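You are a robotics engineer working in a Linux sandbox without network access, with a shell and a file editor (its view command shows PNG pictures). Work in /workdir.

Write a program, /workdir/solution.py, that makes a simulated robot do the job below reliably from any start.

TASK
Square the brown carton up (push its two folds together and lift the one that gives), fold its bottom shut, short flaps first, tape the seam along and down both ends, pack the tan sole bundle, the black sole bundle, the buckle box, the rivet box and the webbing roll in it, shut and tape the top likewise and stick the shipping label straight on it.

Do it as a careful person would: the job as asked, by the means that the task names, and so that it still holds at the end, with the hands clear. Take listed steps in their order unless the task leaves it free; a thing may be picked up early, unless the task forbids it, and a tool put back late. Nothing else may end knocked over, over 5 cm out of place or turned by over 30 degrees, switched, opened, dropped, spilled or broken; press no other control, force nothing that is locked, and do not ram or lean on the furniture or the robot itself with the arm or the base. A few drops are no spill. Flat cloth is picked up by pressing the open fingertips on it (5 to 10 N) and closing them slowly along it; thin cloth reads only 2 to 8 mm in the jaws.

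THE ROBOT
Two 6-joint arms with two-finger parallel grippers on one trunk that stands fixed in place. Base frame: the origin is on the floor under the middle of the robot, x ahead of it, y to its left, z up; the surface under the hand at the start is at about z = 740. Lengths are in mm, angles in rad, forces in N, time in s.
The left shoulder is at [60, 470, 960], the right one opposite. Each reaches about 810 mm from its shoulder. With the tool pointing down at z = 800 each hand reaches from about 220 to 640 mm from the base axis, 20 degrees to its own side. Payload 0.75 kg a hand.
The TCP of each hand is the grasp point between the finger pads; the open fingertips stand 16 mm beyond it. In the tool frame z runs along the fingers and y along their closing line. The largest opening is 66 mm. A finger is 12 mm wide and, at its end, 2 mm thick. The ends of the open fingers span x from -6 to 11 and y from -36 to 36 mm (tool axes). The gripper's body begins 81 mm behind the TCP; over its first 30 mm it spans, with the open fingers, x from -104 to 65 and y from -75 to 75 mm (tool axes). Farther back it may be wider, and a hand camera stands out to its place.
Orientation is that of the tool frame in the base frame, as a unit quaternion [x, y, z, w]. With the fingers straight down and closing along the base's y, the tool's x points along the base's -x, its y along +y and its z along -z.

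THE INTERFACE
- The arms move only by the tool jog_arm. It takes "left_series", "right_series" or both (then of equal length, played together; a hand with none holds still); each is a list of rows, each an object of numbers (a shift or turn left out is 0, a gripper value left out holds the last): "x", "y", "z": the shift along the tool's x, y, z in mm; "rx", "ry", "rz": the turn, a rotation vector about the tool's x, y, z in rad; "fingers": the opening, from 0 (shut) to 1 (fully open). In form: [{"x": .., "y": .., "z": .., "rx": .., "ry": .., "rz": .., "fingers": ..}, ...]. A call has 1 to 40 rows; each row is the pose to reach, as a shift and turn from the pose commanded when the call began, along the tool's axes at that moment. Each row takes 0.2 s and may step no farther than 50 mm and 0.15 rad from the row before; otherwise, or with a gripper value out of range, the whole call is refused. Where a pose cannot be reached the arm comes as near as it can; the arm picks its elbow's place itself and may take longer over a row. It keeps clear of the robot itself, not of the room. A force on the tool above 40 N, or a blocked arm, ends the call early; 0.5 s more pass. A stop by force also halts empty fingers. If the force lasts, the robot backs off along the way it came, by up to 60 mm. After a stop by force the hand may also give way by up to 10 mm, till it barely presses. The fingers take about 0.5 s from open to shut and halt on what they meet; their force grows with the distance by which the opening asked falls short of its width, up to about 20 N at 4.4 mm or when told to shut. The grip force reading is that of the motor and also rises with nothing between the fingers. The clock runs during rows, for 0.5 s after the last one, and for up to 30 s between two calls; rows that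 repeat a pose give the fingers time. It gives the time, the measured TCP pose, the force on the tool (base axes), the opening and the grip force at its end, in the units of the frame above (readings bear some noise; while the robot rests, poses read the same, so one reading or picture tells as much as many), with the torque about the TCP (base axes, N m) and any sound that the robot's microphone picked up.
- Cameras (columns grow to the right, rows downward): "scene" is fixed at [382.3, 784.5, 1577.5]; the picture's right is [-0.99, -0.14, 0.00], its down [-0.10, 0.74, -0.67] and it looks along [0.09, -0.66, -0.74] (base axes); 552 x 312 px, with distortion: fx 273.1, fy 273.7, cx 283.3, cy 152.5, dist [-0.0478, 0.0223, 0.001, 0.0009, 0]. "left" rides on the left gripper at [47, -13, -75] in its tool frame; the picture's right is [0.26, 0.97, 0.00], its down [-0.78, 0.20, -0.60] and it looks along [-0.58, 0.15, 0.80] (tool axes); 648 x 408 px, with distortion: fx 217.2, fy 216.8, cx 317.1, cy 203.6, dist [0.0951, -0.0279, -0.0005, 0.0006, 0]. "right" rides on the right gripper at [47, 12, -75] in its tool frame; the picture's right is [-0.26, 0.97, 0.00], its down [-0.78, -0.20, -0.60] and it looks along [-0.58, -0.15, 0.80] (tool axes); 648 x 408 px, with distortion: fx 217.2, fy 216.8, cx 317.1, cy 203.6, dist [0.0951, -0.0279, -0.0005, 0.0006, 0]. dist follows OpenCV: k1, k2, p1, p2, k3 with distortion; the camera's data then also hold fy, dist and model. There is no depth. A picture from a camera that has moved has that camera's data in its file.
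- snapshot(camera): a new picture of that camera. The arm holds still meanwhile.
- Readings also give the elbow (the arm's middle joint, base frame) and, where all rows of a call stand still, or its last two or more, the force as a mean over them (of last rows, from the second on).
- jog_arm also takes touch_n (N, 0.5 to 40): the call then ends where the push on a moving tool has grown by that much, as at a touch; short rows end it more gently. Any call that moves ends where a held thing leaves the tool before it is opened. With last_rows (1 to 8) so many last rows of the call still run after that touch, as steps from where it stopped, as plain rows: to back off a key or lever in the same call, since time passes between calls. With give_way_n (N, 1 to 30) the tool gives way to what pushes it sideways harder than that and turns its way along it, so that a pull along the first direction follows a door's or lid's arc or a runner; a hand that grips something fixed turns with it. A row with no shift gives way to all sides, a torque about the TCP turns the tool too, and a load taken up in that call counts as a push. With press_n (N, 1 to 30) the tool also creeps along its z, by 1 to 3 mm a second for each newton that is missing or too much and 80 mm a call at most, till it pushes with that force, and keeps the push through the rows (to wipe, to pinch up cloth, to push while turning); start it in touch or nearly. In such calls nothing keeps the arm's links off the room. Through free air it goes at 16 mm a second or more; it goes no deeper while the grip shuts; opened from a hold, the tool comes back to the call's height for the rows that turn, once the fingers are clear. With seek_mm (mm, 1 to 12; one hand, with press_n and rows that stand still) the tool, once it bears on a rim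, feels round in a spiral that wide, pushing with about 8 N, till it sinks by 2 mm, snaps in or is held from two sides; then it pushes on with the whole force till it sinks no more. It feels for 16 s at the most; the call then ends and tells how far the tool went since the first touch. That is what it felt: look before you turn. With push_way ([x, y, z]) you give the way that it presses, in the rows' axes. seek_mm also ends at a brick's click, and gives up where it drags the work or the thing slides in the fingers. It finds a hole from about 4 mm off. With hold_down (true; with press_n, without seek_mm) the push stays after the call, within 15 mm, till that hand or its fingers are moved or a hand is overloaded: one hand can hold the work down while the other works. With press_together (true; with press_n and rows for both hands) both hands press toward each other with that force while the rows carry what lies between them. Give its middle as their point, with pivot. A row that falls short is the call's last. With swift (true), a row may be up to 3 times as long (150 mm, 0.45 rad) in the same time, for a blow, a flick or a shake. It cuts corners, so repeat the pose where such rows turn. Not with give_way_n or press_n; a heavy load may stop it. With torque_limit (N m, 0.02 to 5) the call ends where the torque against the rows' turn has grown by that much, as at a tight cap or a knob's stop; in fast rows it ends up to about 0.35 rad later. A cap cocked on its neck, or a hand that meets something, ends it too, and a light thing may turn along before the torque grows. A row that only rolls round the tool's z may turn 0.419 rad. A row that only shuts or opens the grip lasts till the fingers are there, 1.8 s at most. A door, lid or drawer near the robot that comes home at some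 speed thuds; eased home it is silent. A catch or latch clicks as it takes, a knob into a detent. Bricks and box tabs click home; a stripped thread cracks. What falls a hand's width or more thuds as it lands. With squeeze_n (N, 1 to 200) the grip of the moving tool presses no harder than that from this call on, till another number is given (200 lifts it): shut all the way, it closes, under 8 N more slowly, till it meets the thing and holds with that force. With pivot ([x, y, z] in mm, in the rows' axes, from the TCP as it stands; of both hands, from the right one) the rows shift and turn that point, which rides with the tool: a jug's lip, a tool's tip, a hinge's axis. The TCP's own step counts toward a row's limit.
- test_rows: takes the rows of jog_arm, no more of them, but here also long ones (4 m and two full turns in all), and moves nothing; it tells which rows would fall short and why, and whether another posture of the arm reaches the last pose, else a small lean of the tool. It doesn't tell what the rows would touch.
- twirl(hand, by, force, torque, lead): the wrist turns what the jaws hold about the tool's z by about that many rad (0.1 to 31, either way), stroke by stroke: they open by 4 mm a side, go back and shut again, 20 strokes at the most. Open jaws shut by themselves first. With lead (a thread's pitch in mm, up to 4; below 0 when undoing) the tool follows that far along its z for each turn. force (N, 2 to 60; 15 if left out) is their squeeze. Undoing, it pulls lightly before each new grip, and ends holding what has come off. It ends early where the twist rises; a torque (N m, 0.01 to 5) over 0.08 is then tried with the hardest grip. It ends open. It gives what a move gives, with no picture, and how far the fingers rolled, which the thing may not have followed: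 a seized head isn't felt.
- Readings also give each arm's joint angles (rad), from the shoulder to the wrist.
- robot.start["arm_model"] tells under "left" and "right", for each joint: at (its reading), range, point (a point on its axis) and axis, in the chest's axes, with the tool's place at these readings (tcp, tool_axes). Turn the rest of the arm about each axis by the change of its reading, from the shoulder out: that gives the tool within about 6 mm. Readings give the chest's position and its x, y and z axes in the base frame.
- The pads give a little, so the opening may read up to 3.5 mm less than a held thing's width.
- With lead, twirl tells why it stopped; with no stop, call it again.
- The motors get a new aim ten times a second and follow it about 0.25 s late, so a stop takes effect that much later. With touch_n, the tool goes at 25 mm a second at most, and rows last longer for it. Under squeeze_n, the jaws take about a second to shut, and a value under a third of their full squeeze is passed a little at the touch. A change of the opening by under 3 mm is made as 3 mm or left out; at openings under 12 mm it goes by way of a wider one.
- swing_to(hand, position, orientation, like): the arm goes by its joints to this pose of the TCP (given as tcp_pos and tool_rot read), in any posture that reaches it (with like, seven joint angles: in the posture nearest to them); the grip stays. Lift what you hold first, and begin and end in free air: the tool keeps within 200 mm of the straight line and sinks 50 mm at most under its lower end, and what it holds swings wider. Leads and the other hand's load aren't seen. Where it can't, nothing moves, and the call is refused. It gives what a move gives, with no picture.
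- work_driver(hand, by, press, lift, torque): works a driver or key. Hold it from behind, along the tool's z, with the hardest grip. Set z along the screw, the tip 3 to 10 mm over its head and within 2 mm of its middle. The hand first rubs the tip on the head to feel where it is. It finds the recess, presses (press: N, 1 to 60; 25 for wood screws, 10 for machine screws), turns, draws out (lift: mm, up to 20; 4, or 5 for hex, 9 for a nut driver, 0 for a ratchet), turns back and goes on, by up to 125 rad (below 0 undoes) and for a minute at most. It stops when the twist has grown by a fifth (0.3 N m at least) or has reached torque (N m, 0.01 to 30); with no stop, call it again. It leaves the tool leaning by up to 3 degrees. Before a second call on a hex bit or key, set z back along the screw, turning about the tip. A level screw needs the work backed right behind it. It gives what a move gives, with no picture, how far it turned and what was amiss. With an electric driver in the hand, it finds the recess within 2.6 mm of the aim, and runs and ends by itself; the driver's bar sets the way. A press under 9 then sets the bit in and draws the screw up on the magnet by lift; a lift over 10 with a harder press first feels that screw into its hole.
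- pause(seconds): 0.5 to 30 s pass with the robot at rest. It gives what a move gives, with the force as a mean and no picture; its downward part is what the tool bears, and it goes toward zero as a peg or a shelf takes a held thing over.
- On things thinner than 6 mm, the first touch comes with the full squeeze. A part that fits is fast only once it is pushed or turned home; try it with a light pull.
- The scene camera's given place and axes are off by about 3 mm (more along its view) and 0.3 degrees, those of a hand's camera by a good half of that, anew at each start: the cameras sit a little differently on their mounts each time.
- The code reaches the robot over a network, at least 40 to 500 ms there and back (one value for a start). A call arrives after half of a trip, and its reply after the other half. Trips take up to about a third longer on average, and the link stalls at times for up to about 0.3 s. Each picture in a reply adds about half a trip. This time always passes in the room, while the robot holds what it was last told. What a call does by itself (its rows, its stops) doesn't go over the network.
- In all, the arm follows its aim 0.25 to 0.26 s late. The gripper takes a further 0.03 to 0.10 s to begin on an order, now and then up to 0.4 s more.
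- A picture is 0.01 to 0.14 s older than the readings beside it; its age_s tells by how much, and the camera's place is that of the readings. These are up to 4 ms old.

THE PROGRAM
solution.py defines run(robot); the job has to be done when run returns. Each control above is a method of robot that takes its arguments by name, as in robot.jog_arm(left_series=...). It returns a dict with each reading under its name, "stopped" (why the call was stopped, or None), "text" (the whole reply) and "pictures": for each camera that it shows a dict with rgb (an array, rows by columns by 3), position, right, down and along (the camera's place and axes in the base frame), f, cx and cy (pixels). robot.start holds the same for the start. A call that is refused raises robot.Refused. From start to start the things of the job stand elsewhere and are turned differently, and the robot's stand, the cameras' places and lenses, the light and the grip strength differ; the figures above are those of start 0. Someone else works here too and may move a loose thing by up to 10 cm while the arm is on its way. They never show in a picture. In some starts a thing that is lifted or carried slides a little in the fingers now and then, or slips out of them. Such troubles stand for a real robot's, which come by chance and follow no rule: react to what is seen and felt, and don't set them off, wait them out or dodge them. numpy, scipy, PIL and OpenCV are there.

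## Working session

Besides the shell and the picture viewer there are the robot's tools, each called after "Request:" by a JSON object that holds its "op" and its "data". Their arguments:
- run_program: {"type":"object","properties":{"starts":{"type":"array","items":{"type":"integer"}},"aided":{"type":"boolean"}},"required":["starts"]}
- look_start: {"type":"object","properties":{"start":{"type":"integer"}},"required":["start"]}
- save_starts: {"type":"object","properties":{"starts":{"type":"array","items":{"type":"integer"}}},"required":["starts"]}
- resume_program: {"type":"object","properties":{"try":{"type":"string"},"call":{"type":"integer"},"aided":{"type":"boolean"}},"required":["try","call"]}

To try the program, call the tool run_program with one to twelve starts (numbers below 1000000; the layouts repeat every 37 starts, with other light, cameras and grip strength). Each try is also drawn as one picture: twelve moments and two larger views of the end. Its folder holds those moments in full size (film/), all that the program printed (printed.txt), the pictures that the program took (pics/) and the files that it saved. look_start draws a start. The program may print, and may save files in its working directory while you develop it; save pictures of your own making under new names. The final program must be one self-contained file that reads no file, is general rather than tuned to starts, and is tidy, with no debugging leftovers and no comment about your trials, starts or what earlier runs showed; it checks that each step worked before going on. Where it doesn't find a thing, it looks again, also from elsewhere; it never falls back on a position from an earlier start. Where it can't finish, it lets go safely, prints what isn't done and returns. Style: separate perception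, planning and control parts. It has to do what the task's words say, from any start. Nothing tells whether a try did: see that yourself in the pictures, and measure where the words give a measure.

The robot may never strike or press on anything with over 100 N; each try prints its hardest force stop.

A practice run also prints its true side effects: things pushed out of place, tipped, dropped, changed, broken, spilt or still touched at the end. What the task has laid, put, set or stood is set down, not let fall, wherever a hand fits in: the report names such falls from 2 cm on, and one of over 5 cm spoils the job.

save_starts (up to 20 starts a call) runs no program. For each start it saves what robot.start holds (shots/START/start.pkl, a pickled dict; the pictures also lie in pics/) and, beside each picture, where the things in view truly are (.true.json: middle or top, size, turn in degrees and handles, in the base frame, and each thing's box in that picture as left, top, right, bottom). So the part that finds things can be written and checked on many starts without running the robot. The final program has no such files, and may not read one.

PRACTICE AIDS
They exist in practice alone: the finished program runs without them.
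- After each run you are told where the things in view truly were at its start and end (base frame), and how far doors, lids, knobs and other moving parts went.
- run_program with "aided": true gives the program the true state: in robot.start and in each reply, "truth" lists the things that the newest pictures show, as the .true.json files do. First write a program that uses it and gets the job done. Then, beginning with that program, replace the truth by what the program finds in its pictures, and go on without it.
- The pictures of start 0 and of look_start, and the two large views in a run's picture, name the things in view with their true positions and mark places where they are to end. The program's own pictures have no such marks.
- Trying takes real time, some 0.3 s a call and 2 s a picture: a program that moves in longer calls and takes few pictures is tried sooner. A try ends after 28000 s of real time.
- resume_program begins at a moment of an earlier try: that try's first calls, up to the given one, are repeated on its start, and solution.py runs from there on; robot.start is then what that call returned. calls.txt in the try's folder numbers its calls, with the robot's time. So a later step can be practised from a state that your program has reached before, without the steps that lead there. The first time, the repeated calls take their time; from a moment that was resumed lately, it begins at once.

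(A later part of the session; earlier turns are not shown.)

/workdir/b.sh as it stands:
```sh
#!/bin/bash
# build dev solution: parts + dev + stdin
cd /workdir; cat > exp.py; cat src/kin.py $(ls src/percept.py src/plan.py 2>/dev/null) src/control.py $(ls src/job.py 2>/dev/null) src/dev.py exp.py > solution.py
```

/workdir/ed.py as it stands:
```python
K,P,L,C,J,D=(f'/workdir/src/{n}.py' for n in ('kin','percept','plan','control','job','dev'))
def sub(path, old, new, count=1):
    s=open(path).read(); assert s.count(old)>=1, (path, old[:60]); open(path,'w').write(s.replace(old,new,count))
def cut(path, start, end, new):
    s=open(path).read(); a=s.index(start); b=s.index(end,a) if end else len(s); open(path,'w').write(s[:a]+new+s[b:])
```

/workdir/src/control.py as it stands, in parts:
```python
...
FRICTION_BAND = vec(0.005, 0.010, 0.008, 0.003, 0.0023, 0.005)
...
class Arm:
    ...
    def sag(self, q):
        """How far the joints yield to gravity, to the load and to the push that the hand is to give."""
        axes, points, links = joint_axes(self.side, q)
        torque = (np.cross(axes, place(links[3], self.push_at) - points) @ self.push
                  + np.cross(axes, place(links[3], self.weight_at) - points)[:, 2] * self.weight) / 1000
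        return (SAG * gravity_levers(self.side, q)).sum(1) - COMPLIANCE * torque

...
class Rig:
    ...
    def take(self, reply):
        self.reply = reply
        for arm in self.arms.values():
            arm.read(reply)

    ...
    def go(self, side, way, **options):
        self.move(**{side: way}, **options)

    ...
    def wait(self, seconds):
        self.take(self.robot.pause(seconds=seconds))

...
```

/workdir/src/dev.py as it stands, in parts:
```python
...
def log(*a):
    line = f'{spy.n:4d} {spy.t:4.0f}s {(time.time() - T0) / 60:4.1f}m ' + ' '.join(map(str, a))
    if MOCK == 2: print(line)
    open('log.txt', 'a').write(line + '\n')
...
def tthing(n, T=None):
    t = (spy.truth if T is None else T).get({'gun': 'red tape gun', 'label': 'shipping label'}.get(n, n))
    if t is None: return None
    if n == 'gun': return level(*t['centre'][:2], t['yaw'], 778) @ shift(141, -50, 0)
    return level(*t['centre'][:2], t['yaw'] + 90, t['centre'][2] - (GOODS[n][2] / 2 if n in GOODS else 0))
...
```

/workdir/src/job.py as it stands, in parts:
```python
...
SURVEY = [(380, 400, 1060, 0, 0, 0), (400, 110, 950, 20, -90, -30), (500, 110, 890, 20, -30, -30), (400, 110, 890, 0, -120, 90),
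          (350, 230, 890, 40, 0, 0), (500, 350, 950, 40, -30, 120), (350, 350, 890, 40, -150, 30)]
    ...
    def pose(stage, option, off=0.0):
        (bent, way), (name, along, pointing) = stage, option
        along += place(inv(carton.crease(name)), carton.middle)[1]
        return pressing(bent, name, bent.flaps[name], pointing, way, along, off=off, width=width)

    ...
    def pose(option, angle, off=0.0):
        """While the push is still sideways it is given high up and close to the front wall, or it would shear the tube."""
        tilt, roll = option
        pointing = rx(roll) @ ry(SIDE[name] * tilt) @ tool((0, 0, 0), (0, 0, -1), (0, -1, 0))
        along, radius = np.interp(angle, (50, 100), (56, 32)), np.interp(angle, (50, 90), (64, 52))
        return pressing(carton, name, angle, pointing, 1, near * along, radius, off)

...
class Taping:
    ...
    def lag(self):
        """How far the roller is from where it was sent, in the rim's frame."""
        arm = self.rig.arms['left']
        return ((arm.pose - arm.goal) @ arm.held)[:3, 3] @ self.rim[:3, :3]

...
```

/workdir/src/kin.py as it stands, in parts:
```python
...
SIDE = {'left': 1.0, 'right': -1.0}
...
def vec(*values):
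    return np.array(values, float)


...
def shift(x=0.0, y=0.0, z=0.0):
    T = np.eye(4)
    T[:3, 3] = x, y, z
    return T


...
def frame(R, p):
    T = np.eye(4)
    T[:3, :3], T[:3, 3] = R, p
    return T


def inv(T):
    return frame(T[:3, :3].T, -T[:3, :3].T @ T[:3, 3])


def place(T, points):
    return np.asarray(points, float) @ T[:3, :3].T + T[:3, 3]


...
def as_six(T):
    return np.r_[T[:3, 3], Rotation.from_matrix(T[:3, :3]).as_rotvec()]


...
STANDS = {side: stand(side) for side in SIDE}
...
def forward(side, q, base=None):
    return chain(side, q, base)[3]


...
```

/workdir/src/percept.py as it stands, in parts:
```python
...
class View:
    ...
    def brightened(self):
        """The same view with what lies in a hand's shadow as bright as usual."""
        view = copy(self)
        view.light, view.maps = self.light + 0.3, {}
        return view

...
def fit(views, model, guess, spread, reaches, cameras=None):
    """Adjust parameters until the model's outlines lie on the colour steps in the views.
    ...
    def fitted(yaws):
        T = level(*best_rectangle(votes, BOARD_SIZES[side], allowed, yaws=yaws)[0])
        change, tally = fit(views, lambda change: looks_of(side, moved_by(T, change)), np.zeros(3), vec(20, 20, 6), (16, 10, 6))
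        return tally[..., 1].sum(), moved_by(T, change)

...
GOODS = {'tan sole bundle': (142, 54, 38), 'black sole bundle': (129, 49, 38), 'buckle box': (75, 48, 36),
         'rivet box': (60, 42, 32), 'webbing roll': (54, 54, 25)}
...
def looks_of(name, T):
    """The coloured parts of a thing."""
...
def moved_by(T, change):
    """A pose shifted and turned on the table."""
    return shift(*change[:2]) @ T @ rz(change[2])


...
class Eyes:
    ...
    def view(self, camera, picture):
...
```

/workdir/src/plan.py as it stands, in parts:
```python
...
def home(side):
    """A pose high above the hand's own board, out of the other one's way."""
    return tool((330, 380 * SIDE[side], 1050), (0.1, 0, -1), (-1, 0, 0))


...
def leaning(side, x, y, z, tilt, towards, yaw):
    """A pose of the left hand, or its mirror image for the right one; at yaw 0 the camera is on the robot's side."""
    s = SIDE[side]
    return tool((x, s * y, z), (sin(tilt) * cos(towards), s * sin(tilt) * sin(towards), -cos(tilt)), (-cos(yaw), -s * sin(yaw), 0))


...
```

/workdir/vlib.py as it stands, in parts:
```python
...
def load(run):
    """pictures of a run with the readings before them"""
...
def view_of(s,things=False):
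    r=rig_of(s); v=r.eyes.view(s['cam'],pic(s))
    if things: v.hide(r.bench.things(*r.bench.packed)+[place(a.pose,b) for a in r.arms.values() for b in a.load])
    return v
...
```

```bash
cd /workdir && grep -l "a move was stopped" runs/0[89]*/log.txt | while read f; do echo $f $(grep "TROUBLE a move was stopped" $f | cut -c1-6,48-125 | tr '\n' '|' | cut -c1-260); done; cat > t44.py <<'E'
from vlib import *
def kabsch(As,Cs):
    P=np.concatenate([place(T,[(0,0,0),(150,0,0),(0,150,0),(0,0,-150)]) for T in Cs]); Q=np.concatenate([place(T,[(0,0,0),(150,0,0),(0,150,0),(0,0,-150)]) for T in As])
    u,_,vt=np.linalg.svd((Q-Q.mean(0)).T@(P-P.mean(0))); Rm=u@np.diag([1,1,np.linalg.det(u@vt)])@vt
    W=frame(Rm,Q.mean(0)-Rm@P.mean(0)); return W,np.sqrt(((place(W,P)-Q)**2).sum(1).mean())
for run in sys.argv[1:]:
    lg=pickle.load(open(f'runs/{run}/log.pkl','rb')); print(run)
    stops=[e['n'] for e in lg if e['reply'].get('stopped') or 'out of reach' in e['reply'].get('text','')]
    for e in lg:
        if e['n'] in stops: print('  ',e['n'],str(e['reply'].get('stopped'))[:110])
    for side in SIDE:
        segs={}
        for e in lg:
            if e['name']=='snapshot' and e['state'] and side in e['reply']['cams']:
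                a=object.__new__(Arm); a.__dict__.update(e['state']['arms'][side]); STANDS.update(e['state']['stands'])
                if a.push.any() or a.holds: continue
                segs.setdefault(sum(e['n']>s for s in stops),[]).append((forward(side,a.q-a.sag(a.q)+FRICTION_BAND*a.way),a.command))
        for k,v in segs.items():
            if len(v)>2:
                W,r=kabsch(*zip(*v)); p=vec(400,0,950); print('   ',side,k,len(v),'shift',(place(W,p)-p).round(1),'rot',np.degrees(as_six(W)[3:]).round(2),'rms',r.round(1))
E
python3 t44.py 092_start324 093_start324 090_start240 085_start215 086_start212
```

```text
runs/082_start96/log.txt 598 1opped in row 6 (right hand): the force on the tool passed its limit at 41 N (t| 638 1opped in row 6 (right hand): the force on the tool passed its limit at 41 N (t| 645 1opped in row 4 (right hand): the held thing left the tool; the commanded pose |
runs/083_start117/log.txt 472 opped in row 4 (right hand): the held thing left the tool; the commanded pose |
runs/085_start183/log.txt 646 1ort of its goal ['tape_seam', 'run', 'up', 'roll', 'go', 'move', 'play']| 759 1ort of its goal ['tape_seam', 'run', 'up', 'roll', 'go', 'move', 'play']|
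runs/085_start207/log.txt 720 1opped in row 9 (left hand): the held thing left the tool; the commanded pose i|
runs/085_start212/log.txt 816 1opped in row 6 (right hand): the force on the tool passed its limit at 40 N (t|
runs/085_start215/log.txt 447 opped in row 4 (right hand): the held thing left the tool; the commanded pose | 668 1opped in row 26 (left hand): the held thing left the tool; the commanded pose |
runs/085_start221/log.txt 135 opped in row 6 (right hand): the force on the tool passed its limit at 40 N (t|
runs/086_start212/log.txt 623 1opped in row 28 (left hand): the held thing left the tool; the commanded pose |
092_start324
    left 0 45 shift [ 0.3  0.9 -3.4] rot [0.3 0.1 0.1] rms 2.1
    right 0 67 shift [0.7 0.2 0.8] rot [ 0.1 -0.1  0. ] rms 2.8
093_start324
    left 0 6 shift [-0.8 -4.1 -4.5] rot [ 0.6  0.6 -0.2] rms 1.6
    right 0 7 shift [-5.4 -6.5  0.4] rot [0.5 1.7 0.5] rms 2.7
090_start240
    left 0 45 shift [ 0.1  0.3 -1.5] rot [ 0.1 -0.   0. ] rms 2.3
    right 0 59 shift [0.5 0.4 0.5] rot [ 0.1 -0.1 -0. ] rms 2.7
085_start215
   447 stopped in row 4 (right hand): the held thing left the tool; the commanded pose is now the measured one
   668 stopped in row 26 (left hand): the held thing left the tool; the commanded pose is now the measured one
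    left 0 30 shift [-0.5 -0.4 -1.3] rot [0. 0. 0.] rms 2.1
    left 1 13 shift [-2.9 -0.5 -7.4] rot [ 0.6  0.2 -0.2] rms 1.6
    left 2 27 shift [-1.  -2.2 12.1] rot [-0.7 -0.7 -0.1] rms 2.1
    right 0 41 shift [-0.3 -0.6 -1.7] rot [-0.1  0.1 -0. ] rms 1.9
    right 1 23 shift [1.6 0.1 7.8] rot [-0.  -1.6  0. ] rms 1.9
    right 2 3 shift [-1.2 -0.4  4.6] rot [ 0.2 -0.7  0.4] rms 1.3
086_start212
   623 stopped in row 28 (left hand): the held thing left the tool; the commanded pose is now the measured one
    left 0 40 shift [ 0.3  0.8 -1.7] rot [0.2 0.  0.1] rms 2.0
    left 1 27 shift [ 1.9 -0.8  8.9] rot [-0.1 -1.2  0.1] rms 2.2
    right 0 54 shift [ 0.9 -1.1 -1.5] rot [-0.3 -0.1 -0.2] rms 2.1
    right 1 3 shift [-0.8 -1.5 -4.4] rot [-0.2  0.7  0.1] rms 1.0
```

```bash
cd /workdir; python3 t44.py 085_start221 085_start212 082_start96 085_start183 085_start207 083_start117; sed -n 1,201p src/kin.py | grep -n "^def \|^[A-Z_, ]* =" | tr '\n' ' ' | cut -c1-1500; ./b.sh <<'E'
from scipy.spatial.transform import Rotation as Rot_
def main():
    def quat(T): return Rot_.from_matrix(T[:3,:3]).as_quat().tolist()
    for side in SIDE:
        a = g.arms[side]
        for k in (0, 4, 1):
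            g.go(side, leaning(side, *SURVEY[k]), free=True)
            g.wait(2)
            before = a.pose.copy(); C = a.command
            print(side, 'read-fk', (np.array(g.reply[side + '_tcp_pos']) - before[:3, 3]).round(2), 'cmd-read', (C - before)[:3, 3].round(1))
            t = g.reply['t']
            r = spy.swing_to(hand=side, position=C[:3, 3].tolist(), orientation=quat(C), like=list(g.reply[side + '_joint angles']))
            g.take(r)
            print('   after swing', (a.pose - before)[:3, 3].round(1), np.degrees(as_six(inv(before) @ a.pose)[3:]).round(2), 'dt', round(r['t'] - t, 1), r['stopped'], [l for l in r['text'].split('\n') if not l.startswith(('t:', 'left_', 'right_', 'chest'))])
            g.go(side, [shift(z=20) @ a.goal, a.goal]); print('   lag after jog', a.lag.round(1))
        g.go(side, home(side), free=True)
E
```

```text
085_start221
   135 stopped in row 6 (right hand): the force on the tool passed its limit at 40 N (the readings are from after the
    left 0 15 shift [-0.  -0.1 -1.6] rot [0.1 0.1 0.1] rms 1.7
    left 1 45 shift [ 7.5  8.1 -4.5] rot [0.8 0.3 1.3] rms 1.8
    right 0 15 shift [ 0.7 -0.1 -0.4] rot [-0.   0.  -0.1] rms 2.0
    right 1 66 shift [ 5.4  1.9 22.6] rot [ 1.6 -1.8 -0.3] rms 2.2
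085_start212
   816 stopped in row 6 (right hand): the force on the tool passed its limit at 40 N (the readings are from after the
    left 0 51 shift [ 1.4  0.8 -2.6] rot [0.3 0.2 0.2] rms 1.8
    left 1 16 shift [ 6.5 -1.1 -0.8] rot [-0.1  0.5  1.4] rms 2.0
    right 0 67 shift [ 1.2 -0.7 -1.3] rot [-0.2 -0.  -0.2] rms 2.1
    right 1 16 shift [ 0.   0.9 10. ] rot [ 0.9 -0.5 -0.1] rms 1.8
082_start96
   598 stopped in row 6 (right hand): the force on the tool passed its limit at 41 N (the readings are from after the
   638 stopped in row 6 (right hand): the force on the tool passed its limit at 41 N (the readings are from after the
   645 stopped in row 4 (right hand): the held thing left the tool; the commanded pose is now the measured one
    left 0 36 shift [-0.6  0.5 -1.7] rot [0.1 0.1 0. ] rms 2.1
    right 0 60 shift [-0.1  0.1 -2.2] rot [-0.3  0.1  0.1] rms 1.8
085_start183
   646 None
   759 None
    left 0 41 shift [-0.8 -0.1 -2.2] rot [ 0.1 -0.  -0. ] rms 1.8
    left 1 9 shift [-10.8  -9.1  -9. ] rot [ 0.1  1.5 -1.3] rms 2.2
    left 2 4 shift [-17.8 -16.9 -11.6] rot [-1.   2.5 -2.7] rms 1.3
    right 0 60 shift [-1.  -0.5 -3.1] rot [-0.3  0.2  0.1] rms 1.6
    right 1 7 shift [-1.2 -0.1 -2. ] rot [-0.2  0.   0.1] rms 1.4
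    right 2 4 shift [-2.6 -0.  -2. ] rot [-0.2  0.1  0.3] rms 1.1
085_start207
   720 stopped in row 9 (left hand): the held thing left the tool; the commanded pose is now the measured one
    left 0 46 shift [ 0.6  0.5 -1.6] rot [0.1 0.2 0.1] rms 2.5
    left 1 11 shift [ 0.7 -0.6 10.8] rot [-0.8 -1.5 -0.3] rms 2.0
    right 0 63 shift [-1.3 -0.6 -3.2] rot [-0.3  0.1  0.1] rms 2.0
    right 1 10 shift [-2.  -0.2 -1.4] rot [-0.1  0.4  0.3] rms 2.0
083_start117
   472 stopped in row 4 (right hand): the held thing left the tool; the commanded pose is now the measured one
   473 stopped in row 1 (right hand): the held thing left the tool; the commanded pose is now the measured one
    left 0 30 shift [ 0.   1.  -1.8] rot [0.1 0.1 0.1] rms 2.0
    left 2 20 shift [ 3.2 -0.   7.1] rot [-0.2 -0.5  0.1] rms 2.2
    right 0 45 shift [-1.5 -0.5 -2.2] rot [-0.2  0.1  0.2] rms 2.2
    right 2 25 shift [ 2.   0.6 10.8] rot [ 0.5 -1.6 -0.2] rms 1.9
14:SIDE = {'left': 1.0, 'right': -1.0} 15:OTHER = {'left': 'right', 'right': 'left'} 16:UPPER_ARM, FOREARM, HAND, ELBOW_OFFSET, REACH = 305.8, 300.0, 199.7, 0.1965, 596.0 17:TIP = 16.0 18:JOINT_RANGE = np.array([[-3.054, 3.054], [-1.815, 1.221], [0.035, 3.106], 26:def expect(condition, complaint): 31:def vec(*values): 35:def unit(v): 39:def cos(degrees): 43:def sin(degrees): 47:def wrap(angle, period=360.0): 51:def shift(x=0.0, y=0.0, z=0.0): 52:    T = np.eye(4) 57:def spin(axis, degrees): 58:    T = np.eye(4) 66:def rx(degrees): 70:def ry(degrees): 74:def rz(degrees): 78:def frame(R, p): 79:    T = np.eye(4) 84:def inv(T): 88:def place(T, points): 92:def nudge(six): 97:def as_six(T): 101:def heading(T): 105:def turned(T, degrees): 110:def tool(point, fingers, camera, back=TIP): 117:def tip_of(T): 121:def stand(side, error=np.zeros(5)): 126:STANDS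 = {side: stand(side) for side in SIDE} 129:def shoulder(side): 133:def chain(side, q, base=None): 142:def forward(side, q, base=None): 146:def inverse(side, T): 157:    M = (rz(np.degrees(waist)) @ ry(np.degrees(upper + bend))).T @ frame(T[:3, :3], 0) 163:def nearest_posture(side, T, q): 169:def joint_margin(q): 173:def posture(side, T): 181:def joint_axes(side, q): 189:def gravity_levers(side, q): 198:def between(A, B, share, about=TIP): 200:    A, B = A @ shift(z=about), B @ shift(z=about) 
```

Request:
{"op": "run_program", "data": {"starts": [324], "aided": true}}

```text
start 324: the program ran to its end; ended at 47 s after 26 calls; force stops 0; side effects: none; picture: runs/094_start324/film.png
truly, at the start (base frame, mm): tan sole bundle middle [426.0, -172.0, 768.0], turned -84.0 degrees; brown carton inside top [395.0, 150.0, 823.0], turned -90.0 degrees; black sole bundle middle [431.0, -262.0, 768.0], turned -84.0 degrees; buckle box middle [581.0, -157.0, 767.0], turned -91.0 degrees; rivet box middle [585.0, -234.0, 765.0], turned -91.0 degrees; webbing roll middle [574.0, -318.0, 761.0], turned -87.0 degrees; shipping label middle [517.0, 510.0, 824.0], turned -86.0 degrees; brown carton left bottom flap middle [353.0, 180.0, 748.0], turned to 0.0 degrees (shut 90.0, open 0.0); brown carton front bottom flap middle [349.0, 150.0, 742.0], turned to 0.0 degrees (shut 90.0, open 0.0); brown carton left wall middle [440.0, 180.0, 748.0], turned to 2.0 degrees (shut 90.0, open 0.0); brown carton back bottom flap middle [349.0, -10.0, 751.0], turned to 0.0 degrees (shut 90.0, open 0.0); brown carton back wall middle [440.0, -10.0, 751.0], turned to 178.0 degrees (shut 90.0, open 0.0); brown carton left top flap middle [527.0, 180.0, 748.0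], turned to 0.0 degrees (shut 90.0, open 0.0); brown carton front top flap middle [531.0, 150.0, 742.0], turned to 0.0 degrees (shut 90.0, open 0.0); brown carton back top flap middle [531.0, -10.0, 751.0], turned to 0.0 degrees (shut 90.0, open 0.0); red tape gun middle [455.0, 356.0, 778.0], turned 4.0 degrees
truly, at the end (base frame, mm): tan sole bundle middle [426.0, -172.0, 768.0], turned -84.0 degrees; brown carton inside top [395.0, 150.0, 823.0], turned -90.0 degrees; black sole bundle middle [431.0, -262.0, 768.0], turned -84.0 degrees; rivet box middle [585.0, -234.0, 765.0], turned -91.0 degrees; webbing roll middle [574.0, -318.0, 761.0], turned -87.0 degrees; shipping label middle [517.0, 510.0, 824.0], turned -86.0 degrees; red tape gun middle [455.0, 356.0, 778.0], turned 4.0 degrees; tape and label board middle [457.0, 431.0, 744.0], turned -86.0 degrees; brown carton left bottom flap middle [353.0, 180.0, 748.0], turned to 0.0 degrees (shut 90.0, open 0.0); label feeder middle [543.0, 512.0, 786.0], turned -86.0 degrees; sample board middle [495.0, -244.0, 744.0], turned -87.0 degrees; brown carton left wall middle [440.0, 180.0, 748.0], turned to 2.0 degrees (shut 90.0, open 0.0); brown carton front bottom flap middle [349.0, 150.0, 742.0], turned to 0.0 degrees (shut 90.0, open 0.0); brown carton left top flap middle [527.0, 180.0, 748.0], turned to 0.0 degrees (shut 90.0, open 0.0); brown carton front top flap middle [531.0, 150.0, 742.0], turned to 0.0 degrees (shut 90.0, open 0.0)
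truly, parts that move: brown carton left bottom flap turns from 90 (shut) to 0 (open) degrees: 0 at the start, 0 to 0 on the way, 0 at the end; brown carton front bottom flap turns from 90 (shut) to 0 (open) degrees: 0 at the start, 0 to 0 on the way, 0 at the end; brown carton left wall turns from 90 (shut) to 0 (open) degrees: 2 at the start, 2 to 2 on the way, 2 at the end; brown carton back bottom flap turns from 90 (shut) to 0 (open) degrees: 0 at the start, 0 to 0 on the way, 0 at the end; brown carton back wall turns from 90 (shut) to 0 (open) degrees: 178 at the start, 178 to 178 on the way, 178 at the end; brown carton left top flap turns from 90 (shut) to 0 (open) degrees: 0 at the start, 0 to 0 on the way, 0 at the end; brown carton front top flap turns from 90 (shut) to 0 (open) degrees: 0 at the start, 0 to 0 on the way, 0 at the end; brown carton back top flap turns from 90 (shut) to 0 (open) degrees: 0 at the start, 0 to 0 on the way, 0 at the end
left read-fk [-0.2  0.2  0.1] cmd-read [-0.4 -0.6 11.1]
   after swing [ 0.6 -0.1  2.3] [ 0.2 -0.8  0.2] dt 0.8 None []
   lag after jog [ 1.  -1.1 -1.2]
left read-fk [-0.2 -0.1  0.1] cmd-read [-0.4 -0.3  1.7]
   after swing [-0.6  0.8 -1.1] [-0.   0.1 -0. ] dt 0.9 None []
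   lag after jog [ 1.4 -0.3 -1.2]
left read-fk [-0.5 -0.6  0.7] cmd-read [ 4.  -2.8 11.4]
   after swing [-0.  -0.1  1.1] [0.  0.1 0.1] dt 0.8 None []
   lag after jog [2.  1.4 2.3]
right read-fk [ 0.2  0.1 -0.3] cmd-read [2.6 1.1 6.9]
   after swing [0.2 0.  0.2] [ 0.   0.1 -0. ] dt 0.9 None []
   lag after jog [0.6 1.  2.3]
right read-fk [ 0.2 -0.5  0.1] cmd-read [2.5 0.1 3.4]
   after swing [-0.   0.2 -0. ] [-0.1  0.  -0. ] dt 0.8 None []
   lag after jog [ 3.3 -2.1  3.8]
right read-fk [-0.  -0.3 -0.1] cmd-read [6.3 2.  9.7]
   after swing [ 1.1 -0.3 -0.4] [ 0.   0.1 -0. ] dt 0.8 None []
   lag after jog [0.4 0.6 3.7]
```

```bash
cd /workdir; sed -n 1,25p src/kin.py; sed -n 92,100p src/kin.py; sed -n 222,345p src/percept.py; grep -n "swing\|def jog_arm\|def snapshot\|def pause\|stopped" mock.py | cut -c1-200
```

```text
from contextlib import suppress
from copy import copy
from functools import partial
from itertools import product

import cv2
import numpy as np
from scipy.spatial.transform import Rotation

# ======================================================================
# Geometry.  Poses are 4 x 4 matrices in mm; angles are degrees, except joint angles.
# ======================================================================

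SIDE = {'left': 1.0, 'right': -1.0}
OTHER = {'left': 'right', 'right': 'left'}
UPPER_ARM, FOREARM, HAND, ELBOW_OFFSET, REACH = 305.8, 300.0, 199.7, 0.1965, 596.0
TIP = 16.0
JOINT_RANGE = np.array([[-3.054, 3.054], [-1.815, 1.221], [0.035, 3.106],
                        [-3.054, 3.054], [-1.832, 2.199], [-3.054, 3.054]])


class Trouble(Exception):
    """A step cannot be carried out or did not work."""


def nudge(six):
    """The pose for a shift and a rotation vector."""
    return frame(cv2.Rodrigues(np.array(six[3:], float))[0], six[:3])


def as_six(T):
    return np.r_[T[:3, 3], Rotation.from_matrix(T[:3, :3]).as_rotvec()]


def along_edges(corners, pairs, share):
    return corners[pairs[:, 0]] + (corners[pairs[:, 1]] - corners[pairs[:, 0]]) * share[:, None]


def fit(views, model, guess, spread, reaches, cameras=None):
    """Adjust parameters until the model's outlines lie on the colour steps in the views.

    `model(p)` lists (colour, boxes); `cameras(p)`, if given, lists the views' poses.  The parameters are
    expected within `spread` of zero.  Returns them and, for each view and part, how many outline points were looked at and how many agree."""
    p = np.array(guess, float)
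    for reach in reaches:
        parts, marks = model(p), []
        for v, view in enumerate(views):
            view.pose = cameras(p)[v] if cameras else view.pose
            for k, (colour, solids) in enumerate(parts):
                pairs, share, normal = view.outline(solids)
                if len(pairs):
                    pixels = view.project(along_edges(np.concatenate(solids), pairs, share))[0]
                    found, clear = view.find_steps(colour, pixels, normal, reach)
                    marks.append((v, k, len(pairs), pairs[clear], share[clear], normal[clear], found[clear]))

        def misses(p):
            corners = [np.concatenate(solids) for _, solids in model(p)]
            poses = cameras(p) if cameras else [None] * len(views)
            return [((views[v].project(along_edges(corners[k], pairs, share), poses[v])[0] - found) * normal).sum(axis=1)
                    for v, k, _, pairs, share, normal, found in marks] + [np.zeros(0)]

        for _ in range(2):
            miss = np.concatenate(misses(p))
            slopes = np.column_stack([(np.concatenate(misses(p + d)) - miss) * 100 for d in np.diag(spread) / 100])
            move, scale = np.zeros(len(p)), max(0.7, reach / 6)
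            for _ in range(8):
                weight = 0.2 / (1 + ((miss + slopes @ move) / scale) ** 2) ** 2 / scale ** 2
                move = -np.linalg.solve(slopes.T @ (slopes * weight[:, None]) + np.eye(len(p)),
                                        slopes.T @ (weight * miss) + p / spread)
            p = p + move * spread
    tally = np.zeros((len(views), len(parts), 2))
    for (v, k, count, *_), miss in zip(marks, misses(p)):
        tally[v, k] = count, (np.abs(miss) < 2).sum()
    for v, view in enumerate(views):
        view.pose = cameras(p)[v] if cameras else view.pose
    return p, tally


# The carton's frame: origin under the middle of its front wall's outside; x from the bottom to the top
# opening, y along that wall towards the fold it shares with the left wall, z into the tube.
CARD, LENGTH, WIDTH, HEIGHT, FLAP = 3.5, 220.0, 160.0, 101.0, 80.0
WALLS, LONG, SHORT = ('front', 'left', 'back', 'right'), ('front', 'back'), ('right', 'left')


def wall_frames(shear):
    """For each wall a frame on the middle of its inner face (y along it, z into the tube) and its span."""
    side = vec(0, -WIDTH * cos(shear), WIDTH * sin(shear))
    return {'front': (shift(z=CARD), LENGTH),
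            'left': (shift(*(side / 2 + vec(0, LENGTH / 2, CARD))) @ rx(180 - shear), WIDTH),
            'back': (shift(*(side + vec(0, 0, CARD))) @ rx(180), LENGTH),
            'right': (shift(*(side / 2 + vec(0, -LENGTH / 2, CARD))) @ rx(-shear), WIDTH)}


def carton_plates(shear, flaps=None):
    """Walls and flaps by name; shear is 90 for a square tube, a flap's angle is 90 when it is shut."""
    plates = {}
    for name, (T, span) in wall_frames(shear).items():
        half = HEIGHT / 2 - (CARD if span == WIDTH else 0)
        plates[name] = block(T, (-half, -span / 2, -CARD), (half, span / 2, 0))
        for end in ('bottom', 'top'):
            hinge = crease(shear, end, name) @ ry((flaps or {}).get((end, name), 0.0))
            plates[end, name] = block(hinge, (-CARD / 2, 2 - span / 2, 0), (CARD / 2, span / 2 - 2, FLAP))
    return plates


def crease(shear, end, name):
    """A frame on the middle of a flap's crease: x towards the inside of the carton, z along the upright flap."""
    T, span = wall_frames(shear)[name]
    sign = -1 if end == 'bottom' else 1
    half = HEIGHT / 2 - (CARD if span == WIDTH else 0)
    return T @ shift(sign * half, 0, -CARD / 2) @ frame(np.column_stack([(0, 0, 1), (0, -sign, 0), (sign, 0, 0)]), 0)


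def level(x, y, yaw, z=TABLE_Z):
    return shift(x, y, z) @ rz(yaw)


def evidence(views, colour, z=TABLE_Z, grid=GRID):
    """On a level grid: towards 1 where the views show the colour, towards -1 where not, 0 where unseen."""
    votes, count = np.zeros(grid.shape[:2]), np.zeros(grid.shape[:2])
    for view in views:
        value, seen = view.from_above(view.colour(colour), z, grid)
        votes += (2 * value - 1) * seen
        count += seen
    return (votes / (count + 0.3)).astype(np.float32)


def within(middle, size, grid=GRID):
    """The grid cells inside a rectangle."""
    local = (grid - middle[:2]) @ rz(middle[2])[:2, :2]
    return np.all(np.abs(local) < np.asarray(size) / 2, axis=-1)


def best_rectangle(votes, size, allowed=True, rim=20.0, yaws=range(-90, 90, 4), grid=GRID):
    """The place (x, y, yaw) where a rectangle is best filled and its rim is not, and a score up to 1."""
    cell = grid[1, 0, 0] - grid[0, 0, 0]
    half = np.array(size) / 2
    span = np.ceil((np.linalg.norm(half) + rim) / cell)
    x, y = np.mgrid[-span:span + 1, -span:span + 1] * cell
    best = (-1.0, None)
    for yaw in yaws:
        beyond = np.maximum(np.abs(x * cos(yaw) + y * sin(yaw)) - half[0], np.abs(y * cos(yaw) - x * sin(yaw)) - half[1])
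        inside, outside = beyond < 0, (beyond >= 0) & (beyond < rim)
        kernel = (inside / inside.sum() - outside / outside.sum()).astype(np.float32) / 2
        score = np.where(allowed, cv2.filter2D(votes, -1, kernel, borderType=cv2.BORDER_CONSTANT), -1)
        at = np.unravel_index(score.argmax(), score.shape)
        best = max(best, (float(score[at]), np.r_[grid[at], yaw]), key=lambda found: found[0])
    return best[1], best[0]


FLAT = carton_plates(2.0)
FLAT_SIZE = (HEIGHT + 2 * FLAP, LENGTH + WIDTH)
BOARD_SIZES = {'right': (300.0, 240.0), 'left': (340.0, 280.0)}


def board_solid(side, T, heights=(0, 9)):
    half = np.array(BOARD_SIZES[side]) / 2
    return block(T, (*-half, heights[0]), (*half, heights[1]))
19:        def jog_arm(s,**k):
28:        def pause(s,seconds): s.t+=seconds; return s.rep()
```

```bash
cd /workdir && sed -n 345,511p src/percept.py
```

```text
    return block(T, (*-half, heights[0]), (*half, heights[1]))


def slot_depth(views, T):
    """How dark the slots between the upper flaps are, if the flat carton's middle has this pose."""
    depths = []
    for sign in (1, -1):
        x, y = np.meshgrid(sign * np.arange(62, 120, 4.0), np.arange(16, 45, 1.0), indexing='ij')
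        grid = place(T, np.dstack([x, y, 0 * x]))[..., :2]
        for view in views:
            light, seen = view.from_above(view.light, TABLE_Z + 12, grid)
            if seen.all():
                profile = light.mean(axis=0)
                depths.append(np.median(profile) - profile[8:-8].min())
    return np.mean(depths) if depths else 0.0


def right_way_round(views, T):
    """The pose of the flat carton's middle, turned so that the bottom flaps are towards its -x."""
    return max((T, T @ rz(180)), key=lambda way: slot_depth(views, way))


def search_flat(views):
    """The rough pose of the flat carton's middle."""
    middle, score = best_rectangle(evidence(views, 'card', TABLE_Z + 10), FLAT_SIZE, WORK_AREA)
    if score < 0.45:
        raise Trouble('the flat carton is not to be seen')
    return right_way_round(views, level(*middle))


def search_board(views, side, votes, allowed):
    """The pose of a board; as it is nearly square, its outline is fitted both ways round."""
    def fitted(yaws):
        T = level(*best_rectangle(votes, BOARD_SIZES[side], allowed, yaws=yaws)[0])
        change, tally = fit(views, lambda change: looks_of(side, moved_by(T, change)), np.zeros(3), vec(20, 20, 6), (16, 10, 6))
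        return tally[..., 1].sum(), moved_by(T, change)

    return max(map(fitted, (range(-44, 45, 4), range(48, 135, 4))), key=lambda found: found[0])[1]


def search_table(views):
    """Rough poses of the flat carton, the boards to either side of it and the table's near edge."""
    flat, table = search_flat(views), evidence(views, 'table')
    table[within(np.r_[flat[:2, 3], heading(flat)], np.add(FLAT_SIZE, 16))] = 1
    found = {side: search_board(views, side, -table, WORK_AREA & (SIDE[side] * (GRID[..., 1] - flat[1, 3]) > 150)) for side in SIDE}
    rise = np.convolve(table[:, np.abs(GRID[0, :, 1]) < 550].mean(axis=1), vec(1, 1, 1, -1, -1, -1), 'same')
    return {**found, 'flat': flat, 'edge': level(GRID[5 + rise[5:60].argmax(), 0, 0], 0, 0)}


GOODS = {'tan sole bundle': (142, 54, 38), 'black sole bundle': (129, 49, 38), 'buckle box': (75, 48, 36),
         'rivet box': (60, 42, 32), 'webbing roll': (54, 54, 25)}
BOARD_Z, GUN_Z, LABEL_Z = 749.0, 778.0, 824.0
LABEL_SIZE = (114.0, 76.0)
BELONGS = {'left': ['gun', 'label'], 'right': list(GOODS)}

# What marks each thing out: colour, middle, size on the table and height.  A sole's band lies towards its heel.
MARKS = {'buckle box': ('green', (0, 0), (75, 48), 36), 'rivet box': ('yellow', (0, 0), (60, 42), 32),
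         'webbing roll': ('blue', (0, 0), (54, 54), 25), 'tan sole bundle': ('red', (-17, 0), (22, 47), 38),
         'black sole bundle': ('white', (-15, 0), (22, 43), 38)}


def boxes_of(name, T):
    """Boxes round one of the goods, the label or the gun.

    The frame of the first two lies under their middle, x along their length.  The gun's lies in the middle of its
    roller, x towards its nose, y towards the roll, z along the axles."""
    if name == 'gun':
        return [block(T, (-160, 27, -29), (-54, 95, 29)), block(T, (-141, 8, -29), (-73, 114, 29)),
                block(T, (-54, -14, -29), (12, 45, 29)), block(T, (-296, 21, -17), (-160, 45, 17))]
    length, width, height = (*LABEL_SIZE, 0.1) if name == 'label' else GOODS[name]
    return [block(T, (-length / 2, -width / 2, 0), (length / 2, width / 2, height))]


def looks_of(name, T):
    """The coloured parts of a thing."""
    if name in BOARD_SIZES:
        return [('board', [board_solid(name, T)])]
    if name == 'flat':
        return [('board', [place(T @ shift(y=WIDTH / 2), plate) for plate in FLAT.values()])]
    if name == 'edge':
        return [('table', [block(T, (0, -500, -0.1), (12, 500, 0))])]
    if name == 'gun':
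        return [('red', [disc(T @ shift(-107, 60, 25), 35.7)]), ('red', [block(T, (-293, 23, -16.5), (-166, 43, 16.5))])]
    if name == 'label':
        return [('white', boxes_of(name, T))]
    colour, middle, (length, width), height = MARKS[name]
    if length == width:
        return [(colour, [disc(T @ shift(z=z), width / 2) for z in (2, height)])]
    return [(colour, [block(T @ shift(*middle), (-length / 2, -width / 2, 1), (length / 2, width / 2, height))])]


def moved_by(T, change):
    """A pose shifted and turned on the table."""
    return shift(*change[:2]) @ T @ rz(change[2])


def patch(middle, half, cell):
    return np.dstack(np.meshgrid(*[np.arange(m - half, m + half, cell) for m in middle[:2]], indexing='ij'))


def end_contrast(views, name, T):
    """How much of an edge the pictures show round both ends of a sole."""
    length, width, height = GOODS[name]
    angles = np.arange(-60, 61, 15)
    way = np.column_stack([cos(angles), sin(angles), 0 * angles])
    way = np.concatenate([way, -way])
    rim = way * (0.4 * width) + np.sign(way[:, :1]) * vec(length / 2 - 0.4 * width, 0, 0) + vec(0, 0, height)
    found = []
    for view in views:
        pixels = view.project(place(T, rim[:, None] + way[:, None] * np.arange(-6, 7, 2.0)[:, None]).reshape(-1, 3))[0]
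        pixels = pixels.reshape(len(rim), -1, 2)
        strips = np.dstack([view.sample(image, pixels) for image in (view.light, 4 * view.r, 2 * view.b)])
        steps = np.linalg.norm(strips[:, 2:] - strips[:, :-2], axis=2).max(axis=1)
        found += list(np.minimum(steps, 0.3)[~view.sample(view.hidden, pixels, 1).any(axis=1)])
    return np.mean(found) if found else 0.0


def search_goods(views, names, middle, taken):
    """Rough poses of those of the named goods that show within reach of a place, leaving out the `taken` boxes."""
    grid, found = patch(middle, 290, 2.5), {}
    free = np.ones(grid.shape[:2], bool)
    for box in taken:
        free &= ~within(np.r_[box[:, :2].mean(axis=0), 0], np.ptp(box[:, :2], axis=0), grid)
    for name, (colour, offset, size, height) in MARKS.items():
        if name in names:
            votes = evidence(views, colour, BOARD_Z + height, grid)
            spot, score = best_rectangle(votes, size, free, 10, range(-90, 90, 6) if size[0] != size[1] else (0,), grid)
            if score > 0.3:
                ways = [level(*spot, BOARD_Z) @ rz(turn) @ shift(*np.negative(offset)) for turn in (0, 180)]
                found[name] = max(ways, key=lambda T: end_contrast(views, name, T)) if any(offset) else ways[0]
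                free &= ~within(spot, np.add(size, 24), grid)
    return found


def search_gun(views, middle):
    """The gun's rough pose, from its round hub and its long handle, or None."""
    grid = patch(middle, 330, 4.0)
    hub, score = best_rectangle(evidence(views, 'red', GUN_Z + 25, grid), (62, 62), True, 14, (0, 30, 60), grid)
    votes = evidence(views, 'red', GUN_Z + 14, grid)

    def handle(yaw):
        T = level(*hub[:2], yaw, GUN_Z) @ shift(107, -60)
        return votes[within(np.r_[place(T, (-230, 33, 0))[:2], yaw], (120, 20), grid)].mean(), T

    filled, T = max((handle(yaw) for yaw in range(-180, 180, 3)), key=lambda found: found[0])
    return T if min(score, filled) > 0.2 else None


def search_label(views, board):
    """The label's rough pose on its feeder, x pointing away from the robot, or None."""
    middle = np.r_[board[:2, 3], heading(board)]
    grid = patch(middle, 220, 4.0)
    votes = cv2.morphologyEx(evidence(views, 'white', LABEL_Z, grid), cv2.MORPH_CLOSE, np.ones((7, 7)))
    spot, score = best_rectangle(votes, LABEL_SIZE, within(middle, BOARD_SIZES['left'], grid), 12, range(-90, 90, 3), grid)
    return level(*spot, LABEL_Z) if score > 0.3 else None


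def refine(views, name, T, reaches=(10, 6, 3, 3)):
    """The pose of one of the goods, the gun or the label near a guess, or None if it is not there."""
    for lit in (views, [view.brightened() for view in views]):
        change, tally = fit(lit, lambda change: looks_of(name, moved_by(T, change)), np.zeros(3), vec(8, 8, 6), reaches)
        looked, agreed = tally.sum(axis=(0, 1))
        if agreed >= max(6, 0.3 * looked):
            return moved_by(T, change)
    return None
```

```bash
cd /workdir && cat > t45.py <<'E'
from vlib import *
import re
rows=[]
for run in sorted(glob.glob('runs/090_start*'))+['runs/092_start324']:
    run=run[5:]; ns=[int(l.split()[0]) for l in open(f'runs/{run}/log.txt') if 'refine gun' in l]
    S={s['n']:s for s in load(run) if s['cam']=='left'}
    for n in ns:
        if n not in S: continue
        s=S[n]; v=view_of(s); T=tthing('gun',s['truth']); out=[]
        for dx in (0,8,15,23,-15,-23,35):
            G=T@shift(dx)
            ch,t=fit([v],lambda c: looks_of('gun',moved_by(G,c)),np.zeros(3),vec(8,8,6),(10,6,3,3)); t=t[0]
            err=(inv(T)@moved_by(G,ch))[0,3]; out.append((err,t[0,0],t[0,1],t[1,0],t[1,1]))
        rows.append(out)
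R=np.array(rows); print(R.shape)
for k,dx in enumerate((0,8,15,23,-15,-23,35)):
    r=R[:,k]; good=np.abs(r[:,0])<6; acc=(r[:,2]+r[:,4])>=np.maximum(6,0.3*(r[:,1]+r[:,3])); hub=r[:,2]/np.maximum(r[:,1],1); han=r[:,4]/np.maximum(r[:,3],1)
    f=lambda x: np.percentile(x,(0,5,50,95,100)).round(2).tolist() if len(x) else '-'
    print(dx,'good',good.sum(),'hub',f(hub[good]),'handle',f(han[good]),'| bad accepted',(~good&acc).sum(),'hub',f(hub[~good&acc]))
print(np.percentile(R[:,0,1],(0,5,50,100)),np.percentile(R[:,0,3],(0,5,50,100)))
E
python3 t45.py
```

```text
(69, 7, 5)
0 good 69 hub [0.34, 0.4, 0.53, 0.76, 0.82] handle [0.0, 0.2, 0.87, 0.96, 0.98] | bad accepted 0 hub -
8 good 48 hub [0.2, 0.3, 0.45, 0.59, 0.74] handle [0.09, 0.57, 0.93, 1.0, 1.0] | bad accepted 21 hub [0.03, 0.08, 0.42, 0.5, 0.54]
15 good 3 hub [0.38, 0.38, 0.4, 0.44, 0.44] handle [0.82, 0.82, 0.82, 0.82, 0.82] | bad accepted 65 hub [0.0, 0.04, 0.12, 0.46, 0.54]
23 good 0 hub - handle - | bad accepted 57 hub [0.0, 0.0, 0.05, 0.08, 0.11]
-15 good 0 hub - handle - | bad accepted 56 hub [0.02, 0.02, 0.06, 0.12, 0.17]
-23 good 0 hub - handle - | bad accepted 56 hub [0.0, 0.01, 0.04, 0.09, 0.12]
35 good 0 hub - handle - | bad accepted 56 hub [0.0, 0.0, 0.03, 0.06, 0.09]
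[24. 37. 41. 47.] [ 1.   9.8 55.  85. ]
```

```bash
cd /workdir && cat > p2.py <<'E'
from ed import *
sub(P, '''    for lit in (views, [view.brightened() for view in views]):
        change, tally = fit(lit, lambda change: looks_of(name, moved_by(T, change)), np.zeros(3), vec(8, 8, 6), reaches)
        looked, agreed = tally.sum(axis=(0, 1))
        if agreed >= max(6, 0.3 * looked):
            return moved_by(T, change)
    return None
''', '''    def fitted(lit, along):
        start = T @ shift(along)
        change, tally = fit(lit, lambda change: looks_of(name, moved_by(start, change)), np.zeros(3), vec(8, 8, 6), reaches)
        return tally[..., 1].sum() * (0.9 if along else 1), tally.sum(axis=0), moved_by(start, change)

    for lit in (views, [view.brightened() for view in views]):
        _, tally, found = max((fitted(lit, along) for along in (0, 10, -10, 20, -20)), key=lambda tried: tried[0])
        (looked, agreed), (first_looked, first_agreed) = tally.sum(axis=0), tally[0]
        if agreed >= max(6, 0.3 * looked) and first_agreed >= 0.2 * first_looked:
            return found
    return None
''')
sub(P, '''    """The pose of one of the goods, the gun or the label near a guess, or None if it is not there."""''',
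'''    """The pose of one of the goods, the gun or the label near a guess, or None if it is not there.

    A thing that has moved lengthwise still fits along its sides, so the fit is begun from several places."""''')
E
python3 p2.py; cat > t46.py <<'E'
from vlib import *
import time
def old(views, name, T, reaches=(10, 6, 3, 3)):
    for lit in (views, [view.brightened() for view in views]):
        change, tally = fit(lit, lambda change: looks_of(name, moved_by(T, change)), np.zeros(3), vec(8, 8, 6), reaches)
        looked, agreed = tally.sum(axis=(0, 1))
        if agreed >= max(6, 0.3 * looked): return moved_by(T, change)
res={}; t0=time.time()
for run in sorted(glob.glob('runs/090_start*'))[int(sys.argv[1])::2]:
    run=run[5:]; S={s['n']:s for s in load(run) if s['cam']!='scene'}
    for l in open(f'runs/{run}/log.txt'):
        if 'refine ' not in l: continue
        n=int(l.split()[0]); name=l.split('refine ')[1].split(' [')[0].split(' none')[0]
        if n<40 or n not in S or name=='label' or name not in GOODS and name!='gun': continue
        s=S[n]; v=view_of(s); T=tthing(name,s['truth'])
        for d in ((0,0),(8,3),(-15,0),(23,-4),(35,0),(5,18)):
            G=T@shift(*d)
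            for k,f in (('old',old),('new',refine)):
                A=f([v],name,G); res.setdefault((name,d,k),[]).append(np.nan if A is None else np.linalg.norm((A-T)[:2,3]))
pickle.dump(res,open(f'/tmp/t46_{sys.argv[1]}.pkl','wb')); print(time.time()-t0)
E
export OMP_NUM_THREADS=1 OPENBLAS_NUM_THREADS=1; (python3 t46.py 0 & python3 t46.py 1; wait); python3 - <<'E'
import pickle,numpy as np
a,b=(pickle.load(open(f'/tmp/t46_{k}.pkl','rb')) for k in (0,1))
names=sorted({k[0] for k in a}); ds=list(dict.fromkeys(k[1] for k in a))
for n in names:
    s=f'{n[:10]:10s}'
    for d in ds:
        s+=' |'
        for k in ('old','new'):
            e=np.array(a[n,d,k]+b[n,d,k]); s+=f' {(e<6).sum()}/{np.isnan(e).sum()}/{(e>=6).sum()}'
    print(s)
print(ds,'ok/none/bad old new')
E
```

```text
69.47429251670837
81.56178736686707
black sole | 26/0/0 23/0/3 | 6/4/16 19/0/7 | 0/23/3 21/1/4 | 0/26/0 22/3/1 | 0/26/0 0/10/16 | 0/24/2 0/24/2
buckle box | 51/0/1 51/0/1 | 19/9/24 42/0/10 | 0/14/38 50/0/2 | 0/27/25 41/10/1 | 0/30/22 0/18/34 | 0/50/2 0/49/3
gun        | 52/0/0 52/0/0 | 41/0/11 48/0/4 | 0/0/52 52/0/0 | 0/0/52 47/1/4 | 0/0/52 0/39/13 | 0/47/5 0/48/4
rivet box  | 20/0/4 20/0/4 | 9/0/15 20/0/4 | 0/0/24 20/0/4 | 0/6/18 20/1/3 | 0/17/7 0/0/24 | 0/24/0 0/24/0
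tan sole b | 25/1/0 25/0/1 | 10/6/10 22/1/3 | 0/26/0 22/0/4 | 0/26/0 24/2/0 | 0/26/0 0/16/10 | 0/25/1 0/25/1
webbing ro | 20/0/4 20/0/4 | 14/6/4 20/0/4 | 1/23/0 20/0/4 | 0/24/0 19/3/2 | 0/24/0 0/22/2 | 0/24/0 0/24/0
[(0, 0), (8, 3), (-15, 0), (23, -4), (35, 0), (5, 18)] ok/none/bad old new
```

```bash
cd /workdir && cat > t47.py <<'E'
from vlib import *
res=[]
for run in sorted(glob.glob('runs/090_start*')+glob.glob('runs/089_start*'))[int(sys.argv[1])::2]:
    run=run[5:]; S={s['n']:s for s in load(run) if s['cam']!='scene'}
    for l in open(f'runs/{run}/log.txt'):
        if 'refine ' not in l: continue
        n=int(l.split()[0]); name=l.split('refine ')[1].split(' [')[0].split(' none')[0]
        if n<40 or n not in S or name=='label' or name not in GOODS and name!='gun': continue
        s=S[n]; v=view_of(s); T=tthing(name,s['now'])
        if T is None: continue
        out=[]
        for lit in (v,v.brightened()):
          o=[]
          for d in (0,4,-4,10,-10,15,-15,20,-20,30,-30):
            G=T@shift(d); ch,t=fit([lit],lambda c: looks_of(name,moved_by(G,c)),np.zeros(3),vec(8,8,6),(10,6,3,3))
            o.append((*(inv(T)@moved_by(G,ch))[:2,3],*t.sum(axis=(0,1)),*t[0,0]))
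          out.append(o)
        res.append((run,n,name,np.array(out)))
pickle.dump(res,open(f'/tmp/t47_{sys.argv[1]}.pkl','wb'))
E
export OMP_NUM_THREADS=1 OPENBLAS_NUM_THREADS=1; (python3 t47.py 0 & python3 t47.py 1; wait); python3 - <<'E'
import pickle,numpy as np
R=sum((pickle.load(open(f'/tmp/t47_{k}.pkl','rb')) for k in (0,1)),[])
for name in sorted({r[2] for r in R}):
    rs=[r for r in R if r[2]==name]; ratios=[]; gains=[]; share=[]; e0=[]
    for run,n,_,o in rs:
        o=o[0] if o[0,0,3]>=max(6,.3*o[0,0,2]) else o[1]
        err=np.hypot(o[:,0],o[:,1]); good=err<6; e0.append(err[0])
        if good[0]:
            share.append(o[0,3]/o[0,2])
            if (~good).any(): ratios.append(o[~good,3].max()/max(1,o[0,3]))
    p=lambda x: np.percentile(x,(0,5,25,50,75,95,100)).round(2).tolist()
    print(name,len(rs),'err0',p(e0),'\n   share',p(share),'\n   best wrong/right',p(ratios))
E
```

```text
black sole bundle 26 err0 [0.42, 0.59, 1.1, 1.72, 3.0, 3.5, 3.59] 
   share [0.3, 0.32, 0.49, 0.59, 0.6, 0.62, 0.72] 
   best wrong/right [0.23, 0.29, 0.6, 0.7, 0.88, 1.68, 1.85]
buckle box 52 err0 [0.77, 1.05, 2.02, 3.75, 4.55, 5.73, 6.12] 
   share [0.44, 0.52, 0.73, 0.95, 0.98, 1.0, 1.0] 
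   best wrong/right [0.12, 0.3, 0.46, 0.58, 0.72, 0.99, 1.38]
gun 54 err0 [0.06, 0.45, 1.27, 2.15, 3.51, 4.81, 5.69] 
   share [0.64, 0.66, 0.72, 0.77, 0.82, 0.85, 0.89] 
   best wrong/right [0.58, 0.61, 0.66, 0.69, 0.88, 0.97, 1.03]
rivet box 24 err0 [0.38, 0.63, 1.12, 2.4, 4.56, 6.9, 7.34] 
   share [0.98, 1.0, 1.0, 1.0, 1.0, 1.0, 1.0] 
   best wrong/right [0.47, 0.48, 0.5, 0.53, 0.55, 0.68, 0.75]
tan sole bundle 26 err0 [0.45, 0.84, 1.08, 2.48, 3.16, 4.92, 5.29] 
   share [0.24, 0.54, 0.65, 0.67, 0.68, 0.72, 1.0] 
   best wrong/right [0.24, 0.29, 0.6, 0.67, 0.76, 0.82, 2.22]
webbing roll 24 err0 [0.3, 0.61, 1.67, 2.47, 4.53, 7.61, 8.52] 
   share [0.52, 0.61, 0.67, 0.76, 0.78, 0.9, 0.9] 
   best wrong/right [0.06, 0.06, 0.09, 0.13, 0.4, 0.53, 0.71]
```

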